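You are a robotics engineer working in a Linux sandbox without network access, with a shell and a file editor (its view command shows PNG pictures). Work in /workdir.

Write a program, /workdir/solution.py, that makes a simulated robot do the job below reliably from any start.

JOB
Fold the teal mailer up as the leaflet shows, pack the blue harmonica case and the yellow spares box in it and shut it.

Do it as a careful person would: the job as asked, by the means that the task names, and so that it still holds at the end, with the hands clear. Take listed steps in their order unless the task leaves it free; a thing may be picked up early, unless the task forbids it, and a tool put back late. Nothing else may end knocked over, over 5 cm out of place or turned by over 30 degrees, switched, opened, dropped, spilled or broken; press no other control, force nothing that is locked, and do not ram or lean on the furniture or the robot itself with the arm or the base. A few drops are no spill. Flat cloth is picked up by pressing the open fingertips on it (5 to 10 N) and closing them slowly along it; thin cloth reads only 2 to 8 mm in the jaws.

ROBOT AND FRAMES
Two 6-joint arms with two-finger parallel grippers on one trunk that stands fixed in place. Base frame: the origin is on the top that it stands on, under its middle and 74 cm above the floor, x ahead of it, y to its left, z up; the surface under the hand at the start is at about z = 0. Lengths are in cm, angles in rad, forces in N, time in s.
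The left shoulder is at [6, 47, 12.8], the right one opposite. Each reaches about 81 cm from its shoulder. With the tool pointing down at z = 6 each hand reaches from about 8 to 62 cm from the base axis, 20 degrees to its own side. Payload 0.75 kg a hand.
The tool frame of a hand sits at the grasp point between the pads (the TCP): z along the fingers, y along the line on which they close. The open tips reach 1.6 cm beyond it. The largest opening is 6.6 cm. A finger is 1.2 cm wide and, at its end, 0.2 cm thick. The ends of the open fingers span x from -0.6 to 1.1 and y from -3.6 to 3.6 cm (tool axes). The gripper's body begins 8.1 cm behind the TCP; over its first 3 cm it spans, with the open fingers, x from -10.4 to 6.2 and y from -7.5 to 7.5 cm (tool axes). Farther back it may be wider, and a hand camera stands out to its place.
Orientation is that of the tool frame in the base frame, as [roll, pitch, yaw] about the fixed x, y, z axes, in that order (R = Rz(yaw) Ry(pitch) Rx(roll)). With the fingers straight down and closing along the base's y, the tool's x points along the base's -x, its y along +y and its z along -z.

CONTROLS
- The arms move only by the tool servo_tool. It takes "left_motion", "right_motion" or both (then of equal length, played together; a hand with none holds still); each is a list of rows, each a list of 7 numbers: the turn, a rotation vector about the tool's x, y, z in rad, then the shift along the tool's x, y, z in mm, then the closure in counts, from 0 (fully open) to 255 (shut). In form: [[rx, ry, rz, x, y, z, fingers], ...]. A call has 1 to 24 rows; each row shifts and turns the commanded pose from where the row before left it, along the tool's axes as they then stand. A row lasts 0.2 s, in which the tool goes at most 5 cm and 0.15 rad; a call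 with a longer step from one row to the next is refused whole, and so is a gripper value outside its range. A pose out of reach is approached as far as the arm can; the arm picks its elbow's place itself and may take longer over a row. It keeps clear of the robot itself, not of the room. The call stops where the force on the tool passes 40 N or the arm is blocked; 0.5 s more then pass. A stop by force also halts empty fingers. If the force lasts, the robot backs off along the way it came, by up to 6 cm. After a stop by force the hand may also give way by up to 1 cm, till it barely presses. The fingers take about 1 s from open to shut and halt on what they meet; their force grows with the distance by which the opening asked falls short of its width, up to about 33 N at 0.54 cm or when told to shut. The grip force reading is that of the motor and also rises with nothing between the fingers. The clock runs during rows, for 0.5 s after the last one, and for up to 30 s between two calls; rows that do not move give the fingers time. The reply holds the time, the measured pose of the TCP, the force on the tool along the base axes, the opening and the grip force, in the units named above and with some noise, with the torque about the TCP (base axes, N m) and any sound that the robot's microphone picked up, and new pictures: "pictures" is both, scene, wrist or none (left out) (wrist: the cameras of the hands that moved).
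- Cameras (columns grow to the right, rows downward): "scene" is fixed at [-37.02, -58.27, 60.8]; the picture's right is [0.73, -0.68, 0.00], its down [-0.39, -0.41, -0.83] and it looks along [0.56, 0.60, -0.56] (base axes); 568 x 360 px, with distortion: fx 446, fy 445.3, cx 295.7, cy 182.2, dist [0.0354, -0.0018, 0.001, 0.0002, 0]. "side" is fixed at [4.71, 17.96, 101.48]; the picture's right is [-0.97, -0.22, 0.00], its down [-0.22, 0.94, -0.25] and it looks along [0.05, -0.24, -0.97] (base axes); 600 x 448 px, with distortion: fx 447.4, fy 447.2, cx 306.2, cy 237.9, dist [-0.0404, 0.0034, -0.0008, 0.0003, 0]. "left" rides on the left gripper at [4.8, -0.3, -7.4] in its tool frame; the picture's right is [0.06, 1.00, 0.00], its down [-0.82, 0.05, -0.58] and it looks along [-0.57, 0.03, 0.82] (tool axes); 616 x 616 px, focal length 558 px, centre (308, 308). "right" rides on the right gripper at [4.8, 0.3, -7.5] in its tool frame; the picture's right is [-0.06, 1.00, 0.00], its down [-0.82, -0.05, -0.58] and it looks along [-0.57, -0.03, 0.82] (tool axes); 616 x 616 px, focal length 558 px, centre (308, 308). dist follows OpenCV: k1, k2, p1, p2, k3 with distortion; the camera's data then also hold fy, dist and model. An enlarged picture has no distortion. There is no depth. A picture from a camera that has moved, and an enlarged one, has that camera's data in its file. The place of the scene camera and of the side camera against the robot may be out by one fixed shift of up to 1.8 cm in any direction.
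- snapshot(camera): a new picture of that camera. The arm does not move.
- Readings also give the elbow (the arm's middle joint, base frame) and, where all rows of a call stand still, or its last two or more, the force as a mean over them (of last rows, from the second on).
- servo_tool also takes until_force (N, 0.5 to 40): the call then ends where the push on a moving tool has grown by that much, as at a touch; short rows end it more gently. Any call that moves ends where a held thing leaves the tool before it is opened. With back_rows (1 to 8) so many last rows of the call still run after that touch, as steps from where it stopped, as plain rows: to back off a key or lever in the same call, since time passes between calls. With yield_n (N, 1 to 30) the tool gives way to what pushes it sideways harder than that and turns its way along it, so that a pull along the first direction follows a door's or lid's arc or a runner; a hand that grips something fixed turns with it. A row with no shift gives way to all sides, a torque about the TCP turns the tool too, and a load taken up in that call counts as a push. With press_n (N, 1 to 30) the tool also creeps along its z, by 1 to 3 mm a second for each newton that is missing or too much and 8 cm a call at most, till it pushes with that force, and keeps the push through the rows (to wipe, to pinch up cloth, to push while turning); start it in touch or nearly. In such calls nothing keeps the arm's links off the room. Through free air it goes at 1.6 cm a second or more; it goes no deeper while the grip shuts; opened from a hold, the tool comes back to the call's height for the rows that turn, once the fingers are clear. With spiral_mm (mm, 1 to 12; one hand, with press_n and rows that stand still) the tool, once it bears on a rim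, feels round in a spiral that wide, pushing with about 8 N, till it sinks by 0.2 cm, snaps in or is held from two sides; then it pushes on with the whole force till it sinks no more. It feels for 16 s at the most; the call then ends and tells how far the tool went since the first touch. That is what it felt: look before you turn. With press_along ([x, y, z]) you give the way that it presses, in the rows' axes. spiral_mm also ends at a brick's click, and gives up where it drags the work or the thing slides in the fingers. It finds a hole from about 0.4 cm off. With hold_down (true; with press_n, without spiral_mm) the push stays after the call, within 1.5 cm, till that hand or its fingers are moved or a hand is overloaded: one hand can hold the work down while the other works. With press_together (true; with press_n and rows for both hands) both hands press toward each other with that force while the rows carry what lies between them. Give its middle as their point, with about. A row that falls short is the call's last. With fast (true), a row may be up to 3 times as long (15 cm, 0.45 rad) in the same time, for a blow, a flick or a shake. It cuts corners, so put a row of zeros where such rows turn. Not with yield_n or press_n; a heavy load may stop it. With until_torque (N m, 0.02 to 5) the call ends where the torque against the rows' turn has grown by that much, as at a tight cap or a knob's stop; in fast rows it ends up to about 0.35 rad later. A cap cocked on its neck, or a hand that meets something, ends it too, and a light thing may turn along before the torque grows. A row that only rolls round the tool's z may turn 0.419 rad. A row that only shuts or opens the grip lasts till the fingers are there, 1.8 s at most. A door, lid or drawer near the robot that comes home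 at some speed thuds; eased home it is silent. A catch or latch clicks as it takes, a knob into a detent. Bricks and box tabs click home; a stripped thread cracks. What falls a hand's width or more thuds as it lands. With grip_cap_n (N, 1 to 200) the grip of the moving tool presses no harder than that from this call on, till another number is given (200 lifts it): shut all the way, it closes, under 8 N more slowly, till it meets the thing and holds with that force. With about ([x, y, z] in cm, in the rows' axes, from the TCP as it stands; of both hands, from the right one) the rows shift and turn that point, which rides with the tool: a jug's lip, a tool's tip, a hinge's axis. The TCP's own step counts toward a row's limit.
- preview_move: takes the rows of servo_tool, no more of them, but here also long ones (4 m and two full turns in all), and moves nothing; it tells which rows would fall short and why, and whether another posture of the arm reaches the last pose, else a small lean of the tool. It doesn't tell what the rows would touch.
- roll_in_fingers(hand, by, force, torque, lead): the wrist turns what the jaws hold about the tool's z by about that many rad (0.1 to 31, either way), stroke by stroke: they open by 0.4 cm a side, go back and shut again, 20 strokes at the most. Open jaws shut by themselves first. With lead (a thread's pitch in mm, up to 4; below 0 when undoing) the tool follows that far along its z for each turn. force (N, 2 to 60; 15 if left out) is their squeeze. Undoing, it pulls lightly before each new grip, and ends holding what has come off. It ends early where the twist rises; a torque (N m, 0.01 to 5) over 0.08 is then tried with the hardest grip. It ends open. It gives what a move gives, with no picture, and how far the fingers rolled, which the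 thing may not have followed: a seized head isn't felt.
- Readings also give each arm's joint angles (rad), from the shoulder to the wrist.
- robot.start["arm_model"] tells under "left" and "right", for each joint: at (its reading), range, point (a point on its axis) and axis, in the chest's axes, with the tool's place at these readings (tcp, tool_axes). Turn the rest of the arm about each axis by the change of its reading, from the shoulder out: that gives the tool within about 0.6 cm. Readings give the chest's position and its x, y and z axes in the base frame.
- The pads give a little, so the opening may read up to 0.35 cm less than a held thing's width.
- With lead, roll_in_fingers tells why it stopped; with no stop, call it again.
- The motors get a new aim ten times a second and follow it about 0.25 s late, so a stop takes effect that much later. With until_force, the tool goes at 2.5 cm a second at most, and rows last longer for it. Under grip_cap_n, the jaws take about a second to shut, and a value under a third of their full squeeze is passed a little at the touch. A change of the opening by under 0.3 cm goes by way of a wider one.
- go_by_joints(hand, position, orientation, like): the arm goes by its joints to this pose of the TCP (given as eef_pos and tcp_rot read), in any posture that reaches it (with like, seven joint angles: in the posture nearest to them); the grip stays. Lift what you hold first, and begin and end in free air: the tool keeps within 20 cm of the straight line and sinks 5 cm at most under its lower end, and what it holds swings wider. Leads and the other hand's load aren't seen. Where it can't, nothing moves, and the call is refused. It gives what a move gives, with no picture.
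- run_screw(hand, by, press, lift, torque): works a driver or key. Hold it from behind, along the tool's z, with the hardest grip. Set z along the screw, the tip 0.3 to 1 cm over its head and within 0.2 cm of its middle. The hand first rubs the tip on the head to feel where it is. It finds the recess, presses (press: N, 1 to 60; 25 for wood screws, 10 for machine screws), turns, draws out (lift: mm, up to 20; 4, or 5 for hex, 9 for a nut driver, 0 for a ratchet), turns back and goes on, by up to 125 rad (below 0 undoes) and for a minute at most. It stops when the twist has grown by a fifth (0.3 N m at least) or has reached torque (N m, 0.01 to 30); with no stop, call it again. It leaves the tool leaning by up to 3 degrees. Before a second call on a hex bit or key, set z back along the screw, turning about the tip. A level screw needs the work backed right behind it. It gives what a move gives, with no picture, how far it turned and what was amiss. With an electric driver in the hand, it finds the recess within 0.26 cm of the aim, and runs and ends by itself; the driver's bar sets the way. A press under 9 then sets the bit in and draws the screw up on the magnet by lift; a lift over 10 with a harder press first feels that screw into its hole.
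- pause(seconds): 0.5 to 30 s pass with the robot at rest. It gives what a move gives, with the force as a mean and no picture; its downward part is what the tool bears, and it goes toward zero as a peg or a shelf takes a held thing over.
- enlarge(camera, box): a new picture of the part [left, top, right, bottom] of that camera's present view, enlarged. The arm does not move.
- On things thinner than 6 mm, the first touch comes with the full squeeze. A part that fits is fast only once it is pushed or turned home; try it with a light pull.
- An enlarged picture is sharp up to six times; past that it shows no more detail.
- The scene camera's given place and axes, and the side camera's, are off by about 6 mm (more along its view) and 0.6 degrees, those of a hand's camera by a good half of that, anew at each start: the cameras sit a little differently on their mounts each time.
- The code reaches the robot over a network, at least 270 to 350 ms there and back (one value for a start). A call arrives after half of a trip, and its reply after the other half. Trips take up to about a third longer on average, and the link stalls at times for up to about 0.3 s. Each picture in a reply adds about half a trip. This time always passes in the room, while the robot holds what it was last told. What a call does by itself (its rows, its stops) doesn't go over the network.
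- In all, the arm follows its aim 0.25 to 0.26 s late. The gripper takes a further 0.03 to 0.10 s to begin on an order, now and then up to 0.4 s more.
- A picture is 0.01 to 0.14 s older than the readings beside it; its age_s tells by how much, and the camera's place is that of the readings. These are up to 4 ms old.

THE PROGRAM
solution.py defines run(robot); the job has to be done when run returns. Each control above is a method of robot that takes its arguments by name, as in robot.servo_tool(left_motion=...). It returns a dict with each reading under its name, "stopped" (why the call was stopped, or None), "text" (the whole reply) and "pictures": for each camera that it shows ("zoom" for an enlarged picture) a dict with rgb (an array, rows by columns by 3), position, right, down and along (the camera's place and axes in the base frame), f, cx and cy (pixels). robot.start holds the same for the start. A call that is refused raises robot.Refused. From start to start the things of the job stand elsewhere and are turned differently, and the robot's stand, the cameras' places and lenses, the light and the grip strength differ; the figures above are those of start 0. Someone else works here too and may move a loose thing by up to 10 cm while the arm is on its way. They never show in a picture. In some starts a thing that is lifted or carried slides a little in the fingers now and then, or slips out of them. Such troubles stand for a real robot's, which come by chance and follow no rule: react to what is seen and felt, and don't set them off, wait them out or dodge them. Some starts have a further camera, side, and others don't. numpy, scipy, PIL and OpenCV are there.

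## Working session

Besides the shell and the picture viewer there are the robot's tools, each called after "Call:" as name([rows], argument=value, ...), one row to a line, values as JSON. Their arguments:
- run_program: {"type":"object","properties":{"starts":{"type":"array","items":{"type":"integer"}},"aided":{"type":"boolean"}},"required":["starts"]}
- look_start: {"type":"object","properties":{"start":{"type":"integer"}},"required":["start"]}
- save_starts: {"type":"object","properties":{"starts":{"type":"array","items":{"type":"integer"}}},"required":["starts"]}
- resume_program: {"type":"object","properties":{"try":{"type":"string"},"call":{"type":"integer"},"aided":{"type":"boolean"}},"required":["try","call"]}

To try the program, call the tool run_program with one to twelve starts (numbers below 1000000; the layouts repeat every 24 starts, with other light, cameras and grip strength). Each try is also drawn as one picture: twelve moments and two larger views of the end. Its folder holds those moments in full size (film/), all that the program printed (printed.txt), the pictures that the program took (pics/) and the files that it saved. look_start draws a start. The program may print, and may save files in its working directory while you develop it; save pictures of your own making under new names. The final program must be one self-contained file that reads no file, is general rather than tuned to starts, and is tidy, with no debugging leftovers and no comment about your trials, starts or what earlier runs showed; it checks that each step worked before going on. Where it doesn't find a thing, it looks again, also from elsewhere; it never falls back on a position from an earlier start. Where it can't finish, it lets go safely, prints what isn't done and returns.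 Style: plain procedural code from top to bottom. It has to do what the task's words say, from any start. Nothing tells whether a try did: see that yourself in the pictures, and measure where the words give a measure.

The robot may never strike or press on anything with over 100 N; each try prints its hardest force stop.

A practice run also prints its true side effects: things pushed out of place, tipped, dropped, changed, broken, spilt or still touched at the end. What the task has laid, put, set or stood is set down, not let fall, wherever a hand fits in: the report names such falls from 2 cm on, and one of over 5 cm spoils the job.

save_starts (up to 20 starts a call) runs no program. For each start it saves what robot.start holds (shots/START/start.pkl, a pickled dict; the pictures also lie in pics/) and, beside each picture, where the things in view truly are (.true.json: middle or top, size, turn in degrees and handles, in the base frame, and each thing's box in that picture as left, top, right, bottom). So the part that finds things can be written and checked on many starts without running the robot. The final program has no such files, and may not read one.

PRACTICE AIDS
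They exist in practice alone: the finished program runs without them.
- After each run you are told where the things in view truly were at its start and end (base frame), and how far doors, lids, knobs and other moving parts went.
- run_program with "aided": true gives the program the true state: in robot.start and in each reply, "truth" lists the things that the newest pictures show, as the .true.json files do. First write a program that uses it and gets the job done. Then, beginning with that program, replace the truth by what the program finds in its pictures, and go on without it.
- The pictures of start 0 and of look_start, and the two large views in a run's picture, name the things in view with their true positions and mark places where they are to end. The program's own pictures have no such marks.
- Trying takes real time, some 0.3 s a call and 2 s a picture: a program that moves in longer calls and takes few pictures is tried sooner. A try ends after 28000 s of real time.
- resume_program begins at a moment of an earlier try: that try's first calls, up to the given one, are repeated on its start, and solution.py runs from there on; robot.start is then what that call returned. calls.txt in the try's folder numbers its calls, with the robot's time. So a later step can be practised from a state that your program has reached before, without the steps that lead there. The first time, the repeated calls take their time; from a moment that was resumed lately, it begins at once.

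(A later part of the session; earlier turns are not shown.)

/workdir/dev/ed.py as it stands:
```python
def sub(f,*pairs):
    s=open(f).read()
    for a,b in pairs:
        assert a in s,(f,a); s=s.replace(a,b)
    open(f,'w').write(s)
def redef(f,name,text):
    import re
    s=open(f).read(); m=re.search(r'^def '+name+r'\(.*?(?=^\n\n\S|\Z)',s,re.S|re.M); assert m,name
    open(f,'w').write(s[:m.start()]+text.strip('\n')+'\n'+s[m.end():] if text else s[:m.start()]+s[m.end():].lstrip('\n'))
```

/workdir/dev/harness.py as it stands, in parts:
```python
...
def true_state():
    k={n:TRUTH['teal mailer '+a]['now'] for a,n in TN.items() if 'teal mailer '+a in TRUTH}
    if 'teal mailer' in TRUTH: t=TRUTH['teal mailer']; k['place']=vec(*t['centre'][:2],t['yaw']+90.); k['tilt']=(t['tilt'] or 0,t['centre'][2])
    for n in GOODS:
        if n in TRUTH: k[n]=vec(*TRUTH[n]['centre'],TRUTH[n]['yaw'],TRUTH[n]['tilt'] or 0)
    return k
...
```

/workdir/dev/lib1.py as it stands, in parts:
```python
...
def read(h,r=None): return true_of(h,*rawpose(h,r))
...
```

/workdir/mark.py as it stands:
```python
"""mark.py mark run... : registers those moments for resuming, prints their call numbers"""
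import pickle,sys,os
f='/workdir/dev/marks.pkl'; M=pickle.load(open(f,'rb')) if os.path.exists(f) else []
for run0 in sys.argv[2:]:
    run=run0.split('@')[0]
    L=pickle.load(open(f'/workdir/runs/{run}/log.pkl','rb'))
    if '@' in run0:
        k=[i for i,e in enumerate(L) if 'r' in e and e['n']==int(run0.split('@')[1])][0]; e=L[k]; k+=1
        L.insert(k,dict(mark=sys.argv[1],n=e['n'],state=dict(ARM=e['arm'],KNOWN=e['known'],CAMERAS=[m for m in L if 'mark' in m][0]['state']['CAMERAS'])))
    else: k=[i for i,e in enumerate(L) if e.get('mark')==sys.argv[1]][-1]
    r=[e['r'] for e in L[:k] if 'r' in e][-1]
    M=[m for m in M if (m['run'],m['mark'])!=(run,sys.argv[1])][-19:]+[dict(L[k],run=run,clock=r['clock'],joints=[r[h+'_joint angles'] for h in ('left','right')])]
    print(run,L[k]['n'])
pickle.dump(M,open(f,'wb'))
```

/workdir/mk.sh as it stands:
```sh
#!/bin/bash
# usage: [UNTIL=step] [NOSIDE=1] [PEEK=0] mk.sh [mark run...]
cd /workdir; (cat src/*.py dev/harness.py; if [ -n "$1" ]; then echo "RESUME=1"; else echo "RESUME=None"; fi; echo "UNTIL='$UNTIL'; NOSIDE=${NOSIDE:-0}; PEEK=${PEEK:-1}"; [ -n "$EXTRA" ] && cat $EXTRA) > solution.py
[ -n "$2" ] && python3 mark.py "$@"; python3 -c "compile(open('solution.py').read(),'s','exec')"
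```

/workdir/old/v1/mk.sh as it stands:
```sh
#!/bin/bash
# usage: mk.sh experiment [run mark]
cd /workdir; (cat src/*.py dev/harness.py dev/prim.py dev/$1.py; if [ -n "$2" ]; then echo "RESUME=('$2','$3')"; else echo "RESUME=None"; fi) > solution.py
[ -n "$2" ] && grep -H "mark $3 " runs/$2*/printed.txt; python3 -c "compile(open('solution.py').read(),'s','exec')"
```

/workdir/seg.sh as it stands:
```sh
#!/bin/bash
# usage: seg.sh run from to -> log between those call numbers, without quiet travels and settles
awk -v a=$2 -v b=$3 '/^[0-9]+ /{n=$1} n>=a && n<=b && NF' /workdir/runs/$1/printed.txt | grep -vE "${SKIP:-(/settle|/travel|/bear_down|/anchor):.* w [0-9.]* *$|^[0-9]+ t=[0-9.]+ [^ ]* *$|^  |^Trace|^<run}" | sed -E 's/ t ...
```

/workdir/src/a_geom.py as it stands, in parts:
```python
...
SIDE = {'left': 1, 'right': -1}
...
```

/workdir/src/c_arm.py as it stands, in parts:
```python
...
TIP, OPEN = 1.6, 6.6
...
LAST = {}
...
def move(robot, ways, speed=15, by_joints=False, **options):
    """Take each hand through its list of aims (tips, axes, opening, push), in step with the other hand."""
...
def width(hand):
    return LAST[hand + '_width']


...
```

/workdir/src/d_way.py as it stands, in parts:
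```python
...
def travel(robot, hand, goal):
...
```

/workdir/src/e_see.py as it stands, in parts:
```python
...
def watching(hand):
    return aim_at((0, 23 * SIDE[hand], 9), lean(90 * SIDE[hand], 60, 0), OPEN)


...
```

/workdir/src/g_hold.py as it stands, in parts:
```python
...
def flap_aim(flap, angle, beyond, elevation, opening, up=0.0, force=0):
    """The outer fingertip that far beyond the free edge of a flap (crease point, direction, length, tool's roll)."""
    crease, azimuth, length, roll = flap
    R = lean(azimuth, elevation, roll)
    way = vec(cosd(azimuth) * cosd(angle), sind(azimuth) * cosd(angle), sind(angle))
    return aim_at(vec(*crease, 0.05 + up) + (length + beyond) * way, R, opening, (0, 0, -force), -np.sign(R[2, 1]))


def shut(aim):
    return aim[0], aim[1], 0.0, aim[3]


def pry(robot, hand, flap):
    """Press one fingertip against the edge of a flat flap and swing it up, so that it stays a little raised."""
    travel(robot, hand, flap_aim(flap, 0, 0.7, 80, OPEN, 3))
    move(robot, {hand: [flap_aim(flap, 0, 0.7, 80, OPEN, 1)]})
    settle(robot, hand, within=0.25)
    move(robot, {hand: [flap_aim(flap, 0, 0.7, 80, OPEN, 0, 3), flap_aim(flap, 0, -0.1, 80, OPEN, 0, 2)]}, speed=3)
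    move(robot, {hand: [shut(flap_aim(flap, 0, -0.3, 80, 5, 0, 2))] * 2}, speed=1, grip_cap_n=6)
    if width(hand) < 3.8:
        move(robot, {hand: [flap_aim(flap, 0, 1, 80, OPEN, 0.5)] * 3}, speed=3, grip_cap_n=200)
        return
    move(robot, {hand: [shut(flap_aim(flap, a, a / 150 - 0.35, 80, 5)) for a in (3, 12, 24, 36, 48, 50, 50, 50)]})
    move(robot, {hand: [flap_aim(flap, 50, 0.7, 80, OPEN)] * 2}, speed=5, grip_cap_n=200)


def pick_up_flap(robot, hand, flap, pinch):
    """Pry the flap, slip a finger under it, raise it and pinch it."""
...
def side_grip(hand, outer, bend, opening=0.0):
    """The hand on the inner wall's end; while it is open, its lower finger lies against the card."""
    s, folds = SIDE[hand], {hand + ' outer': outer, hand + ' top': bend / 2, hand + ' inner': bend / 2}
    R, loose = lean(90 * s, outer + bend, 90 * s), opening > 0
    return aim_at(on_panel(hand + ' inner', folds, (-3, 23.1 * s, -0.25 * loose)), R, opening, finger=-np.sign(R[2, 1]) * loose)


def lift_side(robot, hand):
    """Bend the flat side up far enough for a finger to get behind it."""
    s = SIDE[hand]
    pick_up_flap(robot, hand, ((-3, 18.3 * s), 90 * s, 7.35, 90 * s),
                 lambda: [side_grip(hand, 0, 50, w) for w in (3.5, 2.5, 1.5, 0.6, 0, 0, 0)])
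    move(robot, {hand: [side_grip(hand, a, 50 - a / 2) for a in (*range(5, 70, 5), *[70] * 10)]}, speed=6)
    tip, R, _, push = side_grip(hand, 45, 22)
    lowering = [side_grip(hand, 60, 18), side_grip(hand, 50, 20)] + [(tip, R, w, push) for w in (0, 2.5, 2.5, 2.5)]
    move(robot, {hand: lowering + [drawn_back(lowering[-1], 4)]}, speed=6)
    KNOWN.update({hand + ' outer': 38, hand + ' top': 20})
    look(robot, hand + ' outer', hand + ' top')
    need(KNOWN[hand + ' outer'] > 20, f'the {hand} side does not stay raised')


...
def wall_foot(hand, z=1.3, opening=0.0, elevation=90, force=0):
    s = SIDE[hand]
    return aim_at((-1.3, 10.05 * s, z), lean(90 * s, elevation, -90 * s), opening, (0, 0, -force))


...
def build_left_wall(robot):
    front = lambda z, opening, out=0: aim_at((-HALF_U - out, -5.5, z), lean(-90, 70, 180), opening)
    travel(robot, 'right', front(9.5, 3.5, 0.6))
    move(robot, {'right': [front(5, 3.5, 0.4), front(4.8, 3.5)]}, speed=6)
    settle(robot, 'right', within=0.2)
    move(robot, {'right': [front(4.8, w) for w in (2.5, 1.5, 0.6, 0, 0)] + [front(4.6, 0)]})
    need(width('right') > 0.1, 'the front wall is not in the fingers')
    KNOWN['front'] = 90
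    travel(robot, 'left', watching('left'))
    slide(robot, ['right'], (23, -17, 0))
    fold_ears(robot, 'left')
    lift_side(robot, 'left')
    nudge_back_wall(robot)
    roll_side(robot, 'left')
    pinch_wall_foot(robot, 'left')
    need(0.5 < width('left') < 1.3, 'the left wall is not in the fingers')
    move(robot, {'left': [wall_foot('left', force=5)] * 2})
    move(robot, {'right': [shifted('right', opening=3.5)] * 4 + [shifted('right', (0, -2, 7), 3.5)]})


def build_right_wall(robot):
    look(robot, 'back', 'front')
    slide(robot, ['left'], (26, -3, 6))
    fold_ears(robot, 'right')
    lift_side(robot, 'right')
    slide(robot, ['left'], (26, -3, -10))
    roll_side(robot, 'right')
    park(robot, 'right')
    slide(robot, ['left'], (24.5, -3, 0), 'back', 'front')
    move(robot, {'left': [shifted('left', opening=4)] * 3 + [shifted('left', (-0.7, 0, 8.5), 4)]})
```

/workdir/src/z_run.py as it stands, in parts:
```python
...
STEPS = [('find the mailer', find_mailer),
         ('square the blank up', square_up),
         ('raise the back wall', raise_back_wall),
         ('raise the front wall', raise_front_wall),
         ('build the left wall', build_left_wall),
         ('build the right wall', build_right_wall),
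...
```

View /workdir/v/a.png

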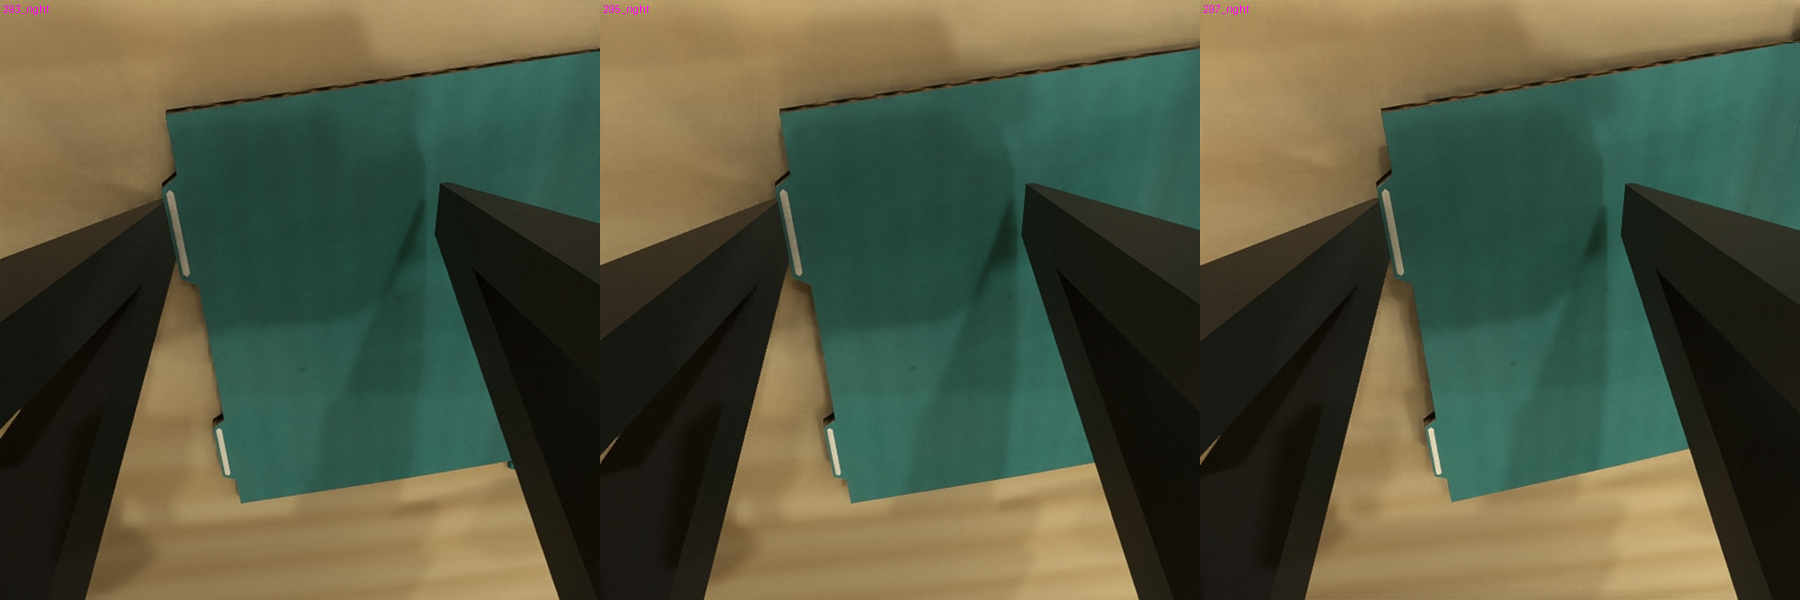

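```bash
cd /workdir && python3 - <<'E'
exec(open('dev/ed.py').read())
sub('src/g_hold.py',("for a in (3, 12, 24, 36, 48, 50, 50, 50)]})","for a in swing]})"),
("""    if width(hand) < 3.8:
        move(robot, {hand: [flap_aim(flap, 0, 1, 80, OPEN, 0.5)] * 3}, speed=3, grip_cap_n=200)
        return
""","""    if width(hand) < 3.8:
        move(robot, {hand: [flap_aim(flap, 0, 1, 80, OPEN, 0.5)] * 3}, speed=3, grip_cap_n=200)
        return
    swing = (0.5, 1, 1.5, 2, 3, 4, 6, 8, 11, 14, 18, 22, 28, 36, 44, 50, 50, 50)
"""))
E
cat > /tmp/extra.py <<'E'
def build_right_wall(robot):
    hand='right'; s=-1; flap=((-3, 18.3 * s), 90 * s, 7.35, 90 * s)
    lift_side(robot,hand)
STEPS[5]=('x',build_right_wall)
E
UNTIL=build_right_wall EXTRA=/tmp/extra.py ./mk.sh x; n=$(grep '=== mark crease_lid' runs/051_start42/printed.txt | awk '{print $NF}'); ./seg.sh 051_start42 $((n-12)) $((n+45)) | cut -c1-230; echo; n=$(grep '=== mark crease_lid' runs/051_start40/printed.txt | awk '{print $NF}'); W=250 ./seg.sh 051_start40 $((n)) $((n+22))
```

```text
507 release_side_wall:1286 | r -4.8 -10.1 9.4 e -1 -0 -3 F 1 0 -8 w 3.24 
508 travel:468 | r 6.9 -16.4 16.8 e 0 -1 -2 F 1 0 5 w 5.05 >> L:1 
509 crease:1305 | r 6.7 -13.9 13.2 e -0 -1 -1 F 1 1 6 w 5.05 
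510 crease:1307 | r 6.6 -13.9 13.0 e -1 -1 -3 F -1 -3 6 w 0.19 
511 crease:1309 | r 1.8 -7.8 13.1 e -4 2 -4 F -3 -16 -4 w 0.19 >> L:5 RW:106 
512 crease:1309 | r 1.9 -7.7 13.1 e -4 2 -4 F -3 -14 -3 w 0.19 
513 crease:1310 | r 2.8 -11.6 13.5 e 0 0 0 F 6 14 -2 w 0.19 >> RW:58 
514 crease:1313 | r 0.6 -13.1 17.7 e 0 1 0 F 3 0 -10 w 2.48 
SEE378 crease:1314 [23.7 -2.8 0.5] d -0.5 0.1 -0.0 err -0.5 0.2 0.5 fit 124 222 L=-1/nan RW=58/58
519 release_side_wall:1286 | l -4.3 10.1 9.2 e 0 2 -4 F 1 1 -9 w 3.24 
=== mark crease_lid_flaps at call 519
520 travel:468 | l 4.1 15.2 19.8 e -26 27 10 F 3 -3 6 w 6.53 >> L:-1 
SEE384 approach:718 [24.1 -2.8 0.2] d 0.4 -0.0 -0.3 err -0.1 0.1 0.2 fit 234 370
527 approach:720 | l 6.2 12.2 18.8 e -1 -1 -2 F -12 6 -1 w 6.53 | r 6.2 -12.2 19.0 e -2 1 -1 F 13 5 -3 w 6.48 
528 lead_wings_in:1350 | l 5.7 7.8 18.1 e 0 1 -2 F -10 13 0 w 6.53 | r 5.7 -7.9 18.1 e 0 -2 -1 F -10 -10 3 w 6.48 >> LW:100 RW:95 
529 lead_wings_in:1351 | l -1.5 7.9 13.8 e 12 1 26 F 9 -10 -1 w 4.64 | r -1.5 -7.8 14.0 e 12 -0 28 F 10 8 1 w 4.56 >> L:24 T:92 RW:99 
530 lead_wings_in:1351 | l -2.7 7.7 11.3 e -1 -1 1 F 1 0 6 w 4.32 | r -2.7 -7.7 11.4 e -0 1 2 F 2 -1 6 w 4.40 >> L:37 T:103 
531 lead_wings_in:1352 | l -1.9 9.1 14.1 e -0 -0 0 F -2 -2 6 w 5.86 | r -1.9 -9.2 14.1 e -0 -1 1 F -2 0 4 w 5.91 >> L:23 T:82 LW:85 RW:85 
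532 lead_wings_in:1353 | l -1.4 12.8 16.5 e 0 -0 2 F 8 -12 -3 w 5.94 | r -1.6 -12.9 16.6 e -1 -0 3 F 9 10 -3 w 5.91 >> T:58 LW:72 RW:74 
SEE391 lead_wings_in:1355 [24.4 -2.9 0.4] d 0.3 -0.1 0.3 err -0.0 0.1 0.4 fit 214 309 L=15/nan T=59/58 LW=74/72 RW=77/74
=== mark lead_wings_in at call 536
537 travel:468 | r 8.5 -0.1 5.9 e 0 -1 -1 F 3 -0 4 w 0.00 >> B:90 L:14 
SEE395 approach:718 [24.5 -2.9 0.2] d 0.1 -0.0 -0.2 err 0.1 0.1 0.2 fit 170 253 L=16/14
543 approach:720 | l 1.2 -0.1 21.0 e -2 -1 -4 F -10 20 -11 w 5.94 | r 8.4 -0.0 5.5 e -1 -0 -5 F -4 -3 2 w 0.00 
547 shut_lid:1374 | r 6.3 -0.1 5.8 e -0 -1 -2 F 16 13 -4 w 0.00 
548 shut_lid:1380 | l -2.1 0.0 16.1 e 8 0 13 F 9 -17 11 w 6.02 >> T:101 LT:89 LI:90 RT:89 RI:90 place:23.1 -2.9 1.0 tilt:3.0 0.5 yello:26.5 -2.4 1.7 92.0 3.0 blue :22.0 -3.1 2.0 90.0 3.0 
549 shut_lid:1380 | l -0.8 -0.4 13.1 e 17 -4 37 F 10 1 26 w 5.24 >> L:19 T:146 LT:95 RT:95 RI:86 place:21.5 -3.0 1.0 tilt:0.0 0.2 yello:25.1 -2.4 1.2 91.0 0.0 blue :20.6 -3.1 1.7 91.0 0.0 
550 shut_lid:1380 | l -5.0 -0.5 9.6 e 11 -5 29 F 0 -4 3 w 5.97 >> T:119 LW:58 LI:86 RW:57 place:17.7 -3.0 -5.0 yello:21.2 -2.8 1.2 85.0 0.0 blue :17.1 -3.0 1.7 85.0 0.0 stopped in row 15 (left hand): 
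552 shut_lid:1380 | l -4.4 -0.5 9.7 e 9 -5 29 F 4 -9 37 w 4.94 >> L:14 T:127 place:17.5 -2.9 -7.0 
553 shut_lid:1381 | l -6.9 2.3 11.4 e -2 1 -9 F 4 -18 -4 w 4.62 >> L:1 T:131 place:15.3 -0.6 -1.0 tilt:7.0 0.8 yello:18.7 -0.1 2.3 89.0 7.0 blue :14.6 -0.6 2.3 89.0 7.0 
555 shut_lid:1382 | r 7.9 -0.1 5.8 e -1 -1 -2 F -14 -11 0 w 0.00 
SEE411 shut_lid:1386 [17.2 1.3 -11.9] d -7.3 4.2 -12.1 err -0.1 0.2 0.1 fit 241 432 L=7/10 T=78/73 LW=59/58 RW=64/nan
FAILED the lid does not stay shut

449 release_side_wall:1286 | l -4.8 10.1 9.5 e -1 0 -1 F 1 2 -8 w 3.24 >> L:-1 place:23.8 -3.1 0.0 yello:27.4 -2.8 1.2 90.0 0.0 
=== mark crease_lid_flaps at call 449
SEE331 approach:718 [23.8 -3.2 0.3] d -0.2 0.1 1.0 err 0.0 -0.1 0.3 fit 236 363
457 approach:720 | l 6.7 12.3 19.1 e 1 1 0 F 13 -6 -2 w 6.55 | r 6.9 -12.4 19.0 e 3 -1 0 F -9 -3 -1 w 6.52 
458 lead_wings_in:1350 | l 6.0 7.9 18.0 e 1 2 -2 F -10 12 -0 w 6.59 | r 6.2 -8.0 18.2 e 3 -2 -0 F -8 -12 -1 w 6.52 >> LW:97 RW:102 
459 lead_wings_in:1351 | l -1.2 7.8 14.1 e 14 0 28 F 6 -8 1 w 4.68 | r -1.2 -7.9 14.1 e 14 -1 27 F 9 6 -2 w 4.61 >> L:26 T:88 LW:103 
460 lead_wings_in:1351 | l -2.6 7.8 11.2 e -1 0 -1 F -1 2 4 w 4.36 | r -2.4 -7.8 11.4 e 1 0 1 F 1 -2 5 w 4.36 >> L:42 T:101 place:24.2 -2.9 0.0 yello:27.7 -2.7 1.2 90.0 0.0 
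461 lead_wings_in:1352 | l -1.7 9.1 14.1 e -0 -0 -0 F -1 -3 6 w 5.87 | r -1.6 -9.2 14.1 e 2 0 0 F -3 0 5 w 5.90 >> L:27 T:76 LW:87 RW:86 
462 lead_wings_in:1353 | l -1.3 12.8 16.7 e -0 -0 3 F 6 -12 -1 w 5.98 | r -1.1 -12.9 16.7 e 2 -0 2 F 8 9 -2 w 5.90 >> T:58 LW:82 RW:82 
SEE338 lead_wings_in:1355 [24.5 -3.0 -0.4] d 0.6 0.2 -0.7 err 0.2 -0.1 -0.4 fit 252 402 L=21/nan T=55/58 LW=86/82 RW=82/82
=== mark lead_wings_in at call 466
467 travel:468 | r 8.6 -0.1 5.9 e 1 -1 -1 F 3 1 5 w 0.00 >> B:91 L:19 
SEE342 approach:718 [24.4 -3.0 -0.6] d -0.0 0.0 -0.3 err 0.1 -0.1 -0.6 fit 219 346 L=21/19
```

Call:
resume_program(try="051_start33", call=248, aided=true)

```text
start 33: the program ran to its end; ended at 584 s after 44 calls; force stops 0; side effects: harp mailer left side is still touched; harp mailer left inner is still touched; picture: runs/053_start33/film.png
truly, at the start (base frame, cm): teal mailer middle [12.3, -14.1, 0.2], turned -93.0 degrees; blue harmonica case middle [12.8, 26.3, 1.8], turned -109.0 degrees; teal mailer inside top [12.7, -14.2, 0.3], turned -93.0 degrees; yellow spares box middle [6.0, 28.7, 1.3], turned -109.0 degrees; teal mailer left lid wing middle [31.2, -3.1, 0.2], turned to 0.0 degrees (shut 90.0, open 0.0); teal mailer left back ear middle [22.0, -2.1, 0.2], turned to 0.0 degrees (shut 90.0, open 0.0); teal mailer lid middle [30.7, -15.0, 0.2], turned to -0.0 degrees (shut 90.0, open 0.0); teal mailer back wall middle [21.6, -14.6, 0.2], turned to -0.0 degrees (shut 90.0, open 0.0); teal mailer tuck flap middle [39.5, -15.5, 0.2], turned to -0.0 degrees (shut 90.0, open 0.0); teal mailer left outer wall middle [13.0, -0.2, 0.2], turned to -0.0 degrees (shut 90.0, open 0.0); teal mailer left wall top middle [13.2, 3.8,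 0.2], turned to 0.0 degrees (shut 90.0, open 0.0); red patch lead middle [41.2, 24.2, 0.3]; teal mailer left inner wall middle [13.4, 7.7, 0.2], turned to 0.0 degrees (shut 90.0, open 0.0); mailer leaflet middle [55.9, -16.1, 13.3], turned -106.0 degrees; teal mailer right lid wing middle [30.1, -26.9, 0.2], turned to 0.0 degrees (shut 90.0, open 0.0); teal mailer right back ear middle [20.8, -27.1, 0.2], turned to 0.0 degrees (shut 90.0, open 0.0)
truly, at the end (base frame, cm): teal mailer middle [26.3, -2.7, 0.2], turned -84.0 degrees; blue harmonica case middle [12.8, 26.3, 1.8], turned -109.0 degrees; teal mailer inside top [26.7, -2.7, 0.4], turned -84.0 degrees; yellow spares box middle [6.0, 28.7, 1.3], turned -109.0 degrees; teal mailer left outer wall middle [25.2, 7.6, 3.8], turned to 89.7 degrees (shut 90.0, open 0.0); teal mailer left inner wall middle [25.2, 6.9, 4.0], turned to 96.4 degrees (shut 90.0, open 0.0); teal mailer left wall top middle [25.2, 7.2, 7.5], turned to 84.0 degrees (shut 90.0, open 0.0); teal mailer right inner wall middle [28.4, -22.0, 7.3], turned to 9.7 degrees (shut 90.0, open 0.0); teal mailer front wall middle [20.6, -3.4, 3.9], turned to 88.5 degrees (shut 90.0, open 0.0); teal mailer right wall top middle [28.1, -19.4, 4.4], turned to 7.1 degrees (shut 90.0, open 0.0); teal mailer back wall middle [32.3, -2.1, 3.8], turned to 84.0 degrees (shut 90.0, open 0.0); teal mailer right lid wing middle [34.5, -13.8, 12.9], turned to 0.1 degrees (shut 90.0, open 0.0); teal mailer left lid wing middle [31.9, 9.9, 12.8], turned to 1.1 degrees (shut 90.0, open 0.0); teal mailer right outer wall middle [27.7, -16.1, 2.2], turned to 31.7 degrees (shut 90.0, open 0.0); teal mailer right front ear middle [24.2, -13.3, 3.9], turned to 84.1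 degrees (shut 90.0, open 0.0); teal mailer right back ear middle [30.9, -12.6, 4.0], turned to 82.4 degrees (shut 90.0, open 0.0)
truly, parts that move: teal mailer left lid wing turns from 90 (shut) to 0 (open) degrees: 0 at the start, 0 to 1.2 on the way, 1.1 at the end; teal mailer left back ear turns from 90 (shut) to 0 (open) degrees: 0 at the start, 0 to 0 on the way, 0 at the end; teal mailer lid turns from 90 (shut) to 0 (open) degrees: -0 at the start, -0 to 0.2 on the way, 0.2 at the end; teal mailer back wall turns from 90 (shut) to 0 (open) degrees: -0 at the start, -0 to 84 on the way, 84 at the end; teal mailer tuck flap turns from 90 (shut) to 0 (open) degrees: -0 at the start, -0 to -0 on the way, -0 at the end; teal mailer left outer wall turns from 90 (shut) to 0 (open) degrees: -0 at the start, -0 to 90.3 on the way, 89.7 at the end; teal mailer left wall top turns from 90 (shut) to 0 (open) degrees: 0 at the start, 0 to 84.4 on the way, 84 at the end; teal mailer left inner wall turns from 90 (shut) to 0 (open) degrees: 0 at the start, 0 to 96.4 on the way, 96.4 at the end
```

```bash
cd /workdir; ./seg.sh 053_start33 0 999
```

```text
resumed 051_start33 build_left_wall
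250 pry:839 | r -3.1 -22.9 1.8 e -1 1 1 F 1 1 7 w 6.60 
251 pry:841 | r -2.9 -22.5 0.6 e 1 -3 -1 F -8 -12 4 w 6.60 
252 pry:842 | r -2.9 -23.1 0.4 e 1 -3 -1 F 9 2 1 w 5.03 
253 pry:847 | r -3.0 -20.4 6.2 e -0 1 0 F 1 1 -9 w 2.78 
254 pry:848 | r -3.0 -20.1 6.8 e 0 0 0 F 2 1 -10 w 6.56 
255 pick_up_flap:855 | r -2.9 -24.3 2.8 e 1 -0 -0 F 3 1 7 w 6.56 
256 pick_up_flap:858 | r -3.1 -20.1 4.9 e -1 1 -0 F 2 -2 7 w 3.46 
257 pick_up_flap:859 | r -3.0 -21.3 4.0 e 0 1 -1 F 0 2 5 w 0.00 
SEE10 pick_up_flap:862 [26.0 -2.6 5.9] d 0.1 0.0 0.2 err -0.3 -0.0 -0.1 fit 224 294
263 pry:839 | r -2.9 -23.0 1.8 e 1 0 1 F 2 0 8 w 6.55 
264 pry:841 | r -3.0 -22.4 0.6 e 0 -2 -1 F -10 -14 8 w 6.60 
265 pry:842 | r -2.9 -23.2 0.4 e 1 -4 -1 F 8 0 -2 w 4.69 
266 pry:847 | r -3.0 -20.5 6.3 e -0 -0 1 F 2 2 -9 w 2.74 
267 pry:848 | r -3.0 -20.1 6.8 e -0 0 0 F 2 1 -11 w 6.60 
268 pick_up_flap:855 | r -2.9 -24.3 2.8 e 1 -0 -0 F 0 0 6 w 6.60 
269 pick_up_flap:858 | r -3.0 -20.1 5.0 e -0 1 1 F 0 -2 8 w 3.50 
270 pick_up_flap:859 | r -3.0 -21.3 4.2 e -0 1 0 F 1 1 6 w 0.00 
SEE20 pick_up_flap:862 [26.0 -2.6 6.1] d 0.0 0.0 0.2 err -0.4 0.0 0.1 fit 223 290
276 pry:839 | r -3.0 -23.0 1.8 e -0 0 2 F 2 -0 7 w 6.56 
277 pry:841 | r -3.0 -22.4 0.6 e 0 -2 -1 F -8 -13 4 w 6.60 
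278 pry:842 | r -3.0 -23.2 0.4 e -0 -4 -1 F 12 4 -5 w 4.68 
279 pry:847 | r -2.9 -20.5 6.5 e 1 -1 4 F 1 -3 -7 w 2.52 >> RO:9 RT:21 RI:26 place:26.4 -2.4 6.0 
280 pry:848 | r -2.9 -20.1 7.0 e 1 0 2 F 2 -1 -9 w 6.59 >> RT:15 RI:18 
281 pick_up_flap:855 | r -3.3 -24.2 2.9 e -3 -0 1 F 2 0 7 w 6.58 >> RO:0 RT:6 RI:8 
285 pick_up_flap:858 | r -2.9 -20.2 5.0 e 1 0 1 F 2 -2 7 w 3.49 >> RO:9 RT:14 RI:17 
286 pick_up_flap:859 | r -3.2 -21.0 4.3 e -2 3 2 F -3 7 4 w 0.22 >> RI:23 place:26.3 -2.8 6.0 
287 lift_side:1010 | r -3.1 -13.5 12.4 e -1 -1 -1 F -5 -11 -4 w 0.19 >> RO:67 RT:8 RI:9 tilt:3.0 0.6 
288 lift_side:1013 | r -3.1 -19.3 14.1 e -1 -0 2 F -0 3 -9 w 2.50 >> RO:32 tilt:1.0 0.3 
SEE35 lift_side:1015 [26.0 -2.7 6.1] d -0.0 -0.1 -0.0 err -0.3 0.0 0.1 fit 248 310 RO=33/32 RT=15/7
=== mark build_right_wall at call 292
```

```bash
cd /workdir && cat > /tmp/extra.py <<'E'
def build_right_wall(robot):
  hand='right'; s=-1; flap=((-3, 18.3 * s), 90 * s, 7.35, 90 * s)
  for parts in ([(3,12),(24,),(36,),(48,)],[(3,12,24),(36,),(48,)],[(3,12,24,36),(48,)]):
    travel(robot, hand, flap_aim(flap, 0, 0.7, 80, OPEN, 3))
    move(robot, {hand: [flap_aim(flap, 0, 0.7, 80, OPEN, 1)]})
    move(robot, {hand: [flap_aim(flap, 0, 0.7, 80, OPEN, 0, 3), flap_aim(flap, 0, -0.1, 80, OPEN, 0, 2)]}, speed=3)
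    move(robot, {hand: [shut(flap_aim(flap, 0, -0.3, 80, 5, 0, 2))] * 2}, speed=1, grip_cap_n=6)
    for part in parts:
        move(robot, {hand: [shut(flap_aim(flap, a, a / 150 - 0.35, 80, 5)) for a in part]})
        T=true_state(); print(LAST['right_grip_force'],{k:v for k,v in T.items() if k.startswith('right') or k=='place'})
        robot.snapshot(camera='right')
    move(robot, {hand: [flap_aim(flap, 50, 0.7, 80, OPEN)] * 2}, speed=5, grip_cap_n=200)
    if T.get('right inner',0)>10: return
STEPS[5]=('x',build_right_wall)
E
UNTIL=build_right_wall EXTRA=/tmp/extra.py ./mk.sh x; python3 - <<'E'
import pickle,glob
for d in sorted(glob.glob('runs/051*')):
    L=pickle.load(open(d+'/log.pkl','rb'))
    print(d,' '.join(f"{h[0]}{e['tag'][-1]}:{e['r'][h+'_grip_force']}/{e['r'][h+'_width']:.1f}" for e in L if 'r' in e and e['tag'].endswith(('pry:842','pry:846')) for h in ('left','right') if h+'_motion' in e['kw'])[:130])
E
```

```text
runs/051_start26 l2:3.6/5.0 l6:2.0/4.0 r2:1.0/5.2 r6:1.3/2.2 l2:3.5/4.9 l6:1.2/2.7 r2:3.4/4.8 r6:2.7/3.0
runs/051_start31 l2:3.7/5.2 l6:4.1/4.2 r2:1.9/5.0 r6:2.2/2.4 l2:3.7/5.1 l6:0.5/2.7 r2:3.1/4.6 r6:1.3/2.6
runs/051_start33 l2:3.8/5.1 l6:4.3/4.2 r2:1.7/4.6 r6:2.3/2.3 l2:2.7/5.1 l6:1.1/2.9 r2:4.5/4.8 r6:0.1/2.9 r2:2.2/4.9 r6:0.0/2.4 r2:4.3/4.6 r6:0.1/2.
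runs/051_start34 l2:3.4/5.2 l6:3.4/4.0 r2:2.1/4.4 r6:2.4/2.5 l2:4.7/5.5 l6:1.0/3.6 r2:3.5/5.0 r6:3.1/3.1
runs/051_start35 l2:4.0/5.2 l6:3.6/3.7 r2:1.7/5.1 r6:3.5/3.1 l2:4.0/4.5 l6:1.2/3.5 r2:2.2/5.3 r6:0.0/2.7 r2:0.0/5.0 r6:0.4/2.0
runs/051_start39 l2:5.3/5.5 l6:4.1/4.2 r2:1.2/4.8 r6:2.1/2.8 l2:3.2/5.0 l6:1.3/2.9 r2:3.5/4.9 r6:0.0/2.1 r2:2.9/4.6 r6:0.2/2.4 r2:2.8/5.3 r6:0.0/2.
runs/051_start40 l2:3.3/5.4 l6:5.0/4.4 r2:2.1/4.9 r6:2.5/2.3 l2:4.3/5.3 l6:1.3/3.2 r2:4.0/5.2 r6:2.0/3.1
runs/051_start42 l2:3.2/5.2 l6:3.0/4.0 r2:1.8/4.0 r6:1.7/1.4 l2:5.4/5.1 l6:1.2/2.6 r2:2.7/5.0 r6:0.0/2.9 r2:3.7/4.8 r6:0.1/2.5 r2:3.4/4.9 r6:0.0/2.
runs/051_start44 l2:3.2/5.3 l6:3.2/4.3 r2:3.1/4.5 r6:2.7/2.2 l2:3.2/5.1 l6:0.2/3.0 r2:3.5/4.7 r6:0.1/2.3 r2:4.2/4.9 r6:0.1/2.6 r2:3.6/4.8 r6:0.1/2.
runs/051_start49 l2:3.4/5.3 l6:4.1/4.1 r2:1.0/4.9 r6:2.5/2.5 l2:4.2/5.5 l6:1.1/3.3 r2:2.7/5.2 r6:0.0/2.2 r2:3.6/5.1 r6:0.5/2.6
runs/051_start56 l2:4.2/5.0 l6:3.7/3.9 r2:2.9/4.9 r6:2.3/2.1 l2:2.8/5.0 l6:0.8/2.7 r2:1.9/5.4 r6:1.0/3.0
runs/051_start67 l2:3.4/5.2 l6:2.4/3.6 r2:2.7/4.4 r6:2.8/2.5 l2:3.2/5.2 l6:1.4/3.7 r2:2.2/4.8 r6:2.8/2.8
```

Call:
resume_program(try="051_start33", call=248, aided=true)

```text
start 33: the program ran to its end; ended at 512 s after 13 calls; force stops 0; side effects: harp mailer left side is still touched; harp mailer left inner is still touched; picture: runs/054_start33/film.png
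truly, at the start (base frame, cm): teal mailer middle [12.3, -14.1, 0.2], turned -93.0 degrees; blue harmonica case middle [12.8, 26.3, 1.8], turned -109.0 degrees; teal mailer inside top [12.7, -14.2, 0.3], turned -93.0 degrees; yellow spares box middle [6.0, 28.7, 1.3], turned -109.0 degrees; teal mailer left lid wing middle [31.2, -3.1, 0.2], turned to 0.0 degrees (shut 90.0, open 0.0); teal mailer left back ear middle [22.0, -2.1, 0.2], turned to 0.0 degrees (shut 90.0, open 0.0); teal mailer lid middle [30.7, -15.0, 0.2], turned to -0.0 degrees (shut 90.0, open 0.0); teal mailer back wall middle [21.6, -14.6, 0.2], turned to -0.0 degrees (shut 90.0, open 0.0); teal mailer tuck flap middle [39.5, -15.5, 0.2], turned to -0.0 degrees (shut 90.0, open 0.0); teal mailer left outer wall middle [13.0, -0.2, 0.2], turned to -0.0 degrees (shut 90.0, open 0.0); teal mailer left wall top middle [13.2, 3.8, 0.2], turned to 0.0 degrees (shut 90.0, open 0.0); red patch lead middle [41.2, 24.2, 0.3]; teal mailer left inner wall middle [13.4, 7.7, 0.2], turned to 0.0 degrees (shut 90.0, open 0.0); mailer leaflet middle [55.9, -16.1, 13.3], turned -106.0 degrees; teal mailer right lid wing middle [30.1, -26.9, 0.2], turned to 0.0 degrees (shut 90.0, open 0.0); teal mailer right back ear middle [20.8, -27.1, 0.2], turned to 0.0 degrees (shut 90.0, open 0.0)
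truly, at the end (base frame, cm): teal mailer middle [26.3, -2.5, 0.2], turned -84.0 degrees; blue harmonica case middle [12.8, 26.3, 1.8], turned -109.0 degrees; teal mailer inside top [26.7, -2.4, 0.3], turned -84.0 degrees; yellow spares box middle [6.0, 28.7, 1.3], turned -109.0 degrees; teal mailer left outer wall middle [25.3, 7.8, 3.8], turned to 90.0 degrees (shut 90.0, open 0.0); teal mailer left inner wall middle [25.3, 7.2, 3.9], turned to 95.9 degrees (shut 90.0, open 0.0); teal mailer left wall top middle [25.3, 7.5, 7.5], turned to 84.5 degrees (shut 90.0, open 0.0); teal mailer right inner wall middle [28.6, -24.0, 1.4], turned to 20.8 degrees (shut 90.0, open 0.0); teal mailer right wall top middle [28.2, -20.4, 0.2], turned to -0.3 degrees (shut 90.0, open 0.0); teal mailer front wall middle [20.6, -3.1, 3.8], turned to 88.5 degrees (shut 90.0, open 0.0); teal mailer right outer wall middle [27.8, -16.4, 0.2], turned to 0.0 degrees (shut 90.0, open 0.0); teal mailer right front ear middle [24.2, -13.0, 3.7], turned to 84.0 degrees (shut 90.0, open 0.0); teal mailer back wall middle [32.3, -1.8, 3.8], turned to 84.0 degrees (shut 90.0, open 0.0); teal mailer right back ear middle [30.9, -12.4, 3.9], turned to 82.3 degrees (shut 90.0, open 0.0); teal mailer left lid wing middle [32.0, 10.1, 12.8], turned to 1.2 degrees (shut 90.0, open 0.0); teal mailer right lid wing middle [34.5, -13.6, 12.8], turned to 0.1 degrees (shut 90.0, open 0.0)
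truly, parts that move: teal mailer left lid wing turns from 90 (shut) to 0 (open) degrees: 0 at the start, 0 to 1.2 on the way, 1.2 at the end; teal mailer left back ear turns from 90 (shut) to 0 (open) degrees: 0 at the start, 0 to 0 on the way, 0 at the end; teal mailer lid turns from 90 (shut) to 0 (open) degrees: -0 at the start, -0 to 0.2 on the way, 0.2 at the end; teal mailer back wall turns from 90 (shut) to 0 (open) degrees: -0 at the start, -0 to 84 on the way, 84 at the end; teal mailer tuck flap turns from 90 (shut) to 0 (open) degrees: -0 at the start, -0 to -0 on the way, -0 at the end; teal mailer left outer wall turns from 90 (shut) to 0 (open) degrees: -0 at the start, -0 to 90.2 on the way, 90 at the end; teal mailer left wall top turns from 90 (shut) to 0 (open) degrees: 0 at the start, 0 to 84.5 on the way, 84.5 at the end; teal mailer left inner wall turns from 90 (shut) to 0 (open) degrees: 0 at the start, 0 to 96 on the way, 95.9 at the end
```

```bash
cd /workdir; ./seg.sh 054_start33 0 999
```

```text
resumed 051_start33 build_left_wall
250 build_right_wall:1522 | r -3.1 -22.9 1.8 e -1 1 1 F 0 1 7 w 6.60 
251 build_right_wall:1523 | r -3.0 -22.4 0.6 e -0 -2 -1 F -8 -14 8 w 6.60 
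252 build_right_wall:1524 | r -2.9 -23.2 0.4 e 1 -4 -1 F 8 2 -2 w 4.66 
253 build_right_wall:1526 | r -3.0 -23.3 1.7 e 0 -7 -2 F 3 -8 -11 w 4.16 
4.3 {'right back ear': 82.3, 'right front ear': 84.0, 'right outer': 2.4, 'right top': 2.8, 'right inner': 2.7, 'place': array([26.3, -2.5,  6. ])}
255 build_right_wall:1526 | r -2.9 -22.9 3.2 e 1 -6 -2 F 2 -9 -8 w 4.18 >> RT:10 RI:11 
4.6 {'right back ear': 82.3, 'right front ear': 84.0, 'right outer': -0.0, 'right top': 10.5, 'right inner': 11.1, 'place': array([26.3, -2.5,  6. ])}
257 build_right_wall:1526 | r -2.9 -22.1 4.8 e 1 -5 0 F 1 -8 -7 w 3.98 >> RT:15 RI:21 place:26.3 -2.4 6.0 
3.5 {'right back ear': 82.3, 'right front ear': 84.0, 'right wing': 0.1, 'right outer': -0.0, 'right top': 14.7, 'right inner': 20.7, 'place': array([26.3, -2.4,  6. ])}
259 build_right_wall:1526 | r -2.9 -21.0 6.3 e 1 -4 3 F -0 -5 1 w 3.25 >> RT:10 RI:42 
3.3 {'right back ear': 82.3, 'right front ear': 84.0, 'right wing': 0.1, 'right outer': -0.1, 'right top': 9.8, 'right inner': 42.4, 'place': array([26.3, -2.4,  6. ])}
261 build_right_wall:1529 | r -3.0 -20.0 7.2 e 0 1 3 F -2 -3 -8 w 6.58 >> RT:-0 RI:21 
=== mark build_right_wall at call 261
```

```bash
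cd /workdir && python3 - <<'E'
exec(open('dev/ed.py').read())
sub('src/g_hold.py',("for a in swing]})","for a in (3, 12, 24, 36, 48, 50, 50, 50)]})"),
("    swing = (0.5, 1, 1.5, 2, 3, 4, 6, 8, 11, 14, 18, 22, 28, 36, 44, 50, 50, 50)\n",""),
('''def lift_side(robot, hand):
    """Bend the flat side up far enough for a finger to get behind it."""
    s = SIDE[hand]
    pick_up_flap(robot, hand, ((-3, 18.3 * s), 90 * s, 7.35, 90 * s),
                 lambda: [side_grip(hand, 0, 50, w) for w in (3.5, 2.5, 1.5, 0.6, 0, 0, 0)])
''','''def pick_up_side(robot, hand):
    s = SIDE[hand]
    pick_up_flap(robot, hand, ((-3, 18.3 * s), 90 * s, 7.35, 90 * s),
                 lambda: [side_grip(hand, 0, 50, w) for w in (3.5, 2.5, 1.5, 0.6, 0, 0, 0)])


def lift_side(robot, hand):
    """Bend the pinched side up far enough for a finger to get behind it."""
'''),
("    lift_side(robot, 'left')\n","    pick_up_side(robot, 'left')\n    lift_side(robot, 'left')\n"),
("    lift_side(robot, 'right')\n","""    move(robot, {'left': [wall_foot('left', elevation=86, force=2)] * 2})
    pick_up_side(robot, 'right')
    move(robot, {'left': [wall_foot('left', force=5)] * 2})
    lift_side(robot, 'right')
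"""),
("def build_right_wall(robot):\n",'def build_right_wall(robot):\n    """The left hand holds the finished wall, and tips the mailer a little so that the flat side\'s edge can be caught."""\n'))
E
cat > /tmp/extra.py <<'E'
def build_right_wall(robot):
    travel(robot,'right',watching('right'))
    move(robot, {'left': [wall_foot('left', elevation=86, force=2)] * 2})
    print(true_state())
    pick_up_side(robot, 'right')
    move(robot, {'left': [wall_foot('left', force=5)] * 2})
    lift_side(robot, 'right')
STEPS[5]=('x',build_right_wall)
E
UNTIL=build_right_wall EXTRA=/tmp/extra.py ./mk.sh x
```

```text
(no output)
```

Call:
resume_program(try="051_start33", call=248, aided=true)

```text
start 33: the program ran to its end; ended at 538 s after 18 calls; force stops 0; side effects: harp mailer left side is still touched; harp mailer left inner is still touched; picture: runs/055_start33/film.png
truly, at the start (base frame, cm): teal mailer middle [12.3, -14.1, 0.2], turned -93.0 degrees; blue harmonica case middle [12.8, 26.3, 1.8], turned -109.0 degrees; teal mailer inside top [12.7, -14.2, 0.3], turned -93.0 degrees; yellow spares box middle [6.0, 28.7, 1.3], turned -109.0 degrees; teal mailer left lid wing middle [31.2, -3.1, 0.2], turned to 0.0 degrees (shut 90.0, open 0.0); teal mailer left back ear middle [22.0, -2.1, 0.2], turned to 0.0 degrees (shut 90.0, open 0.0); teal mailer lid middle [30.7, -15.0, 0.2], turned to -0.0 degrees (shut 90.0, open 0.0); teal mailer back wall middle [21.6, -14.6, 0.2], turned to -0.0 degrees (shut 90.0, open 0.0); teal mailer tuck flap middle [39.5, -15.5, 0.2], turned to -0.0 degrees (shut 90.0, open 0.0); teal mailer left outer wall middle [13.0, -0.2, 0.2], turned to -0.0 degrees (shut 90.0, open 0.0); teal mailer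 left wall top middle [13.2, 3.8, 0.2], turned to 0.0 degrees (shut 90.0, open 0.0); red patch lead middle [41.2, 24.2, 0.3]; teal mailer left inner wall middle [13.4, 7.7, 0.2], turned to 0.0 degrees (shut 90.0, open 0.0); mailer leaflet middle [55.9, -16.1, 13.3], turned -106.0 degrees; teal mailer right lid wing middle [30.1, -26.9, 0.2], turned to 0.0 degrees (shut 90.0, open 0.0); teal mailer right back ear middle [20.8, -27.1, 0.2], turned to 0.0 degrees (shut 90.0, open 0.0)
truly, at the end (base frame, cm): teal mailer middle [26.1, -2.8, 0.2], turned -84.0 degrees; blue harmonica case middle [12.8, 26.3, 1.8], turned -109.0 degrees; teal mailer inside top [26.5, -2.8, 0.3], turned -84.0 degrees; yellow spares box middle [6.0, 28.7, 1.3], turned -109.0 degrees; teal mailer left outer wall middle [25.0, 7.5, 3.8], turned to 89.7 degrees (shut 90.0, open 0.0); teal mailer left inner wall middle [25.1, 6.8, 3.9], turned to 95.9 degrees (shut 90.0, open 0.0); teal mailer left wall top middle [25.1, 7.1, 7.5], turned to 84.5 degrees (shut 90.0, open 0.0); teal mailer right inner wall middle [28.2, -22.2, 7.1], turned to 6.2 degrees (shut 90.0, open 0.0); teal mailer front wall middle [20.4, -3.4, 3.8], turned to 88.5 degrees (shut 90.0, open 0.0); teal mailer right wall top middle [27.9, -19.5, 4.2], turned to 9.7 degrees (shut 90.0, open 0.0); teal mailer back wall middle [32.1, -2.2, 3.8], turned to 84.0 degrees (shut 90.0, open 0.0); teal mailer right lid wing middle [34.3, -13.9, 12.8], turned to 0.1 degrees (shut 90.0, open 0.0); teal mailer left lid wing middle [31.8, 9.8, 12.8], turned to 1.2 degrees (shut 90.0, open 0.0); teal mailer right outer wall middle [27.6, -16.2, 2.1], turned to 31.7 degrees (shut 90.0, open 0.0); teal mailer right front ear middle [24.0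, -13.4, 3.7], turned to 84.0 degrees (shut 90.0, open 0.0); teal mailer right back ear middle [30.8, -12.7, 3.9], turned to 82.4 degrees (shut 90.0, open 0.0)
truly, parts that move: teal mailer left lid wing turns from 90 (shut) to 0 (open) degrees: 0 at the start, 0 to 1.2 on the way, 1.2 at the end; teal mailer left back ear turns from 90 (shut) to 0 (open) degrees: 0 at the start, 0 to 0 on the way, 0 at the end; teal mailer lid turns from 90 (shut) to 0 (open) degrees: -0 at the start, -0 to 0.2 on the way, 0.2 at the end; teal mailer back wall turns from 90 (shut) to 0 (open) degrees: -0 at the start, -0 to 84 on the way, 84 at the end; teal mailer tuck flap turns from 90 (shut) to 0 (open) degrees: -0 at the start, -0 to -0 on the way, -0 at the end; teal mailer left outer wall turns from 90 (shut) to 0 (open) degrees: -0 at the start, -0 to 90.1 on the way, 89.7 at the end; teal mailer left wall top turns from 90 (shut) to 0 (open) degrees: 0 at the start, 0 to 84.5 on the way, 84.5 at the end; teal mailer left inner wall turns from 90 (shut) to 0 (open) degrees: 0 at the start, 0 to 96.3 on the way, 95.9 at the end
```

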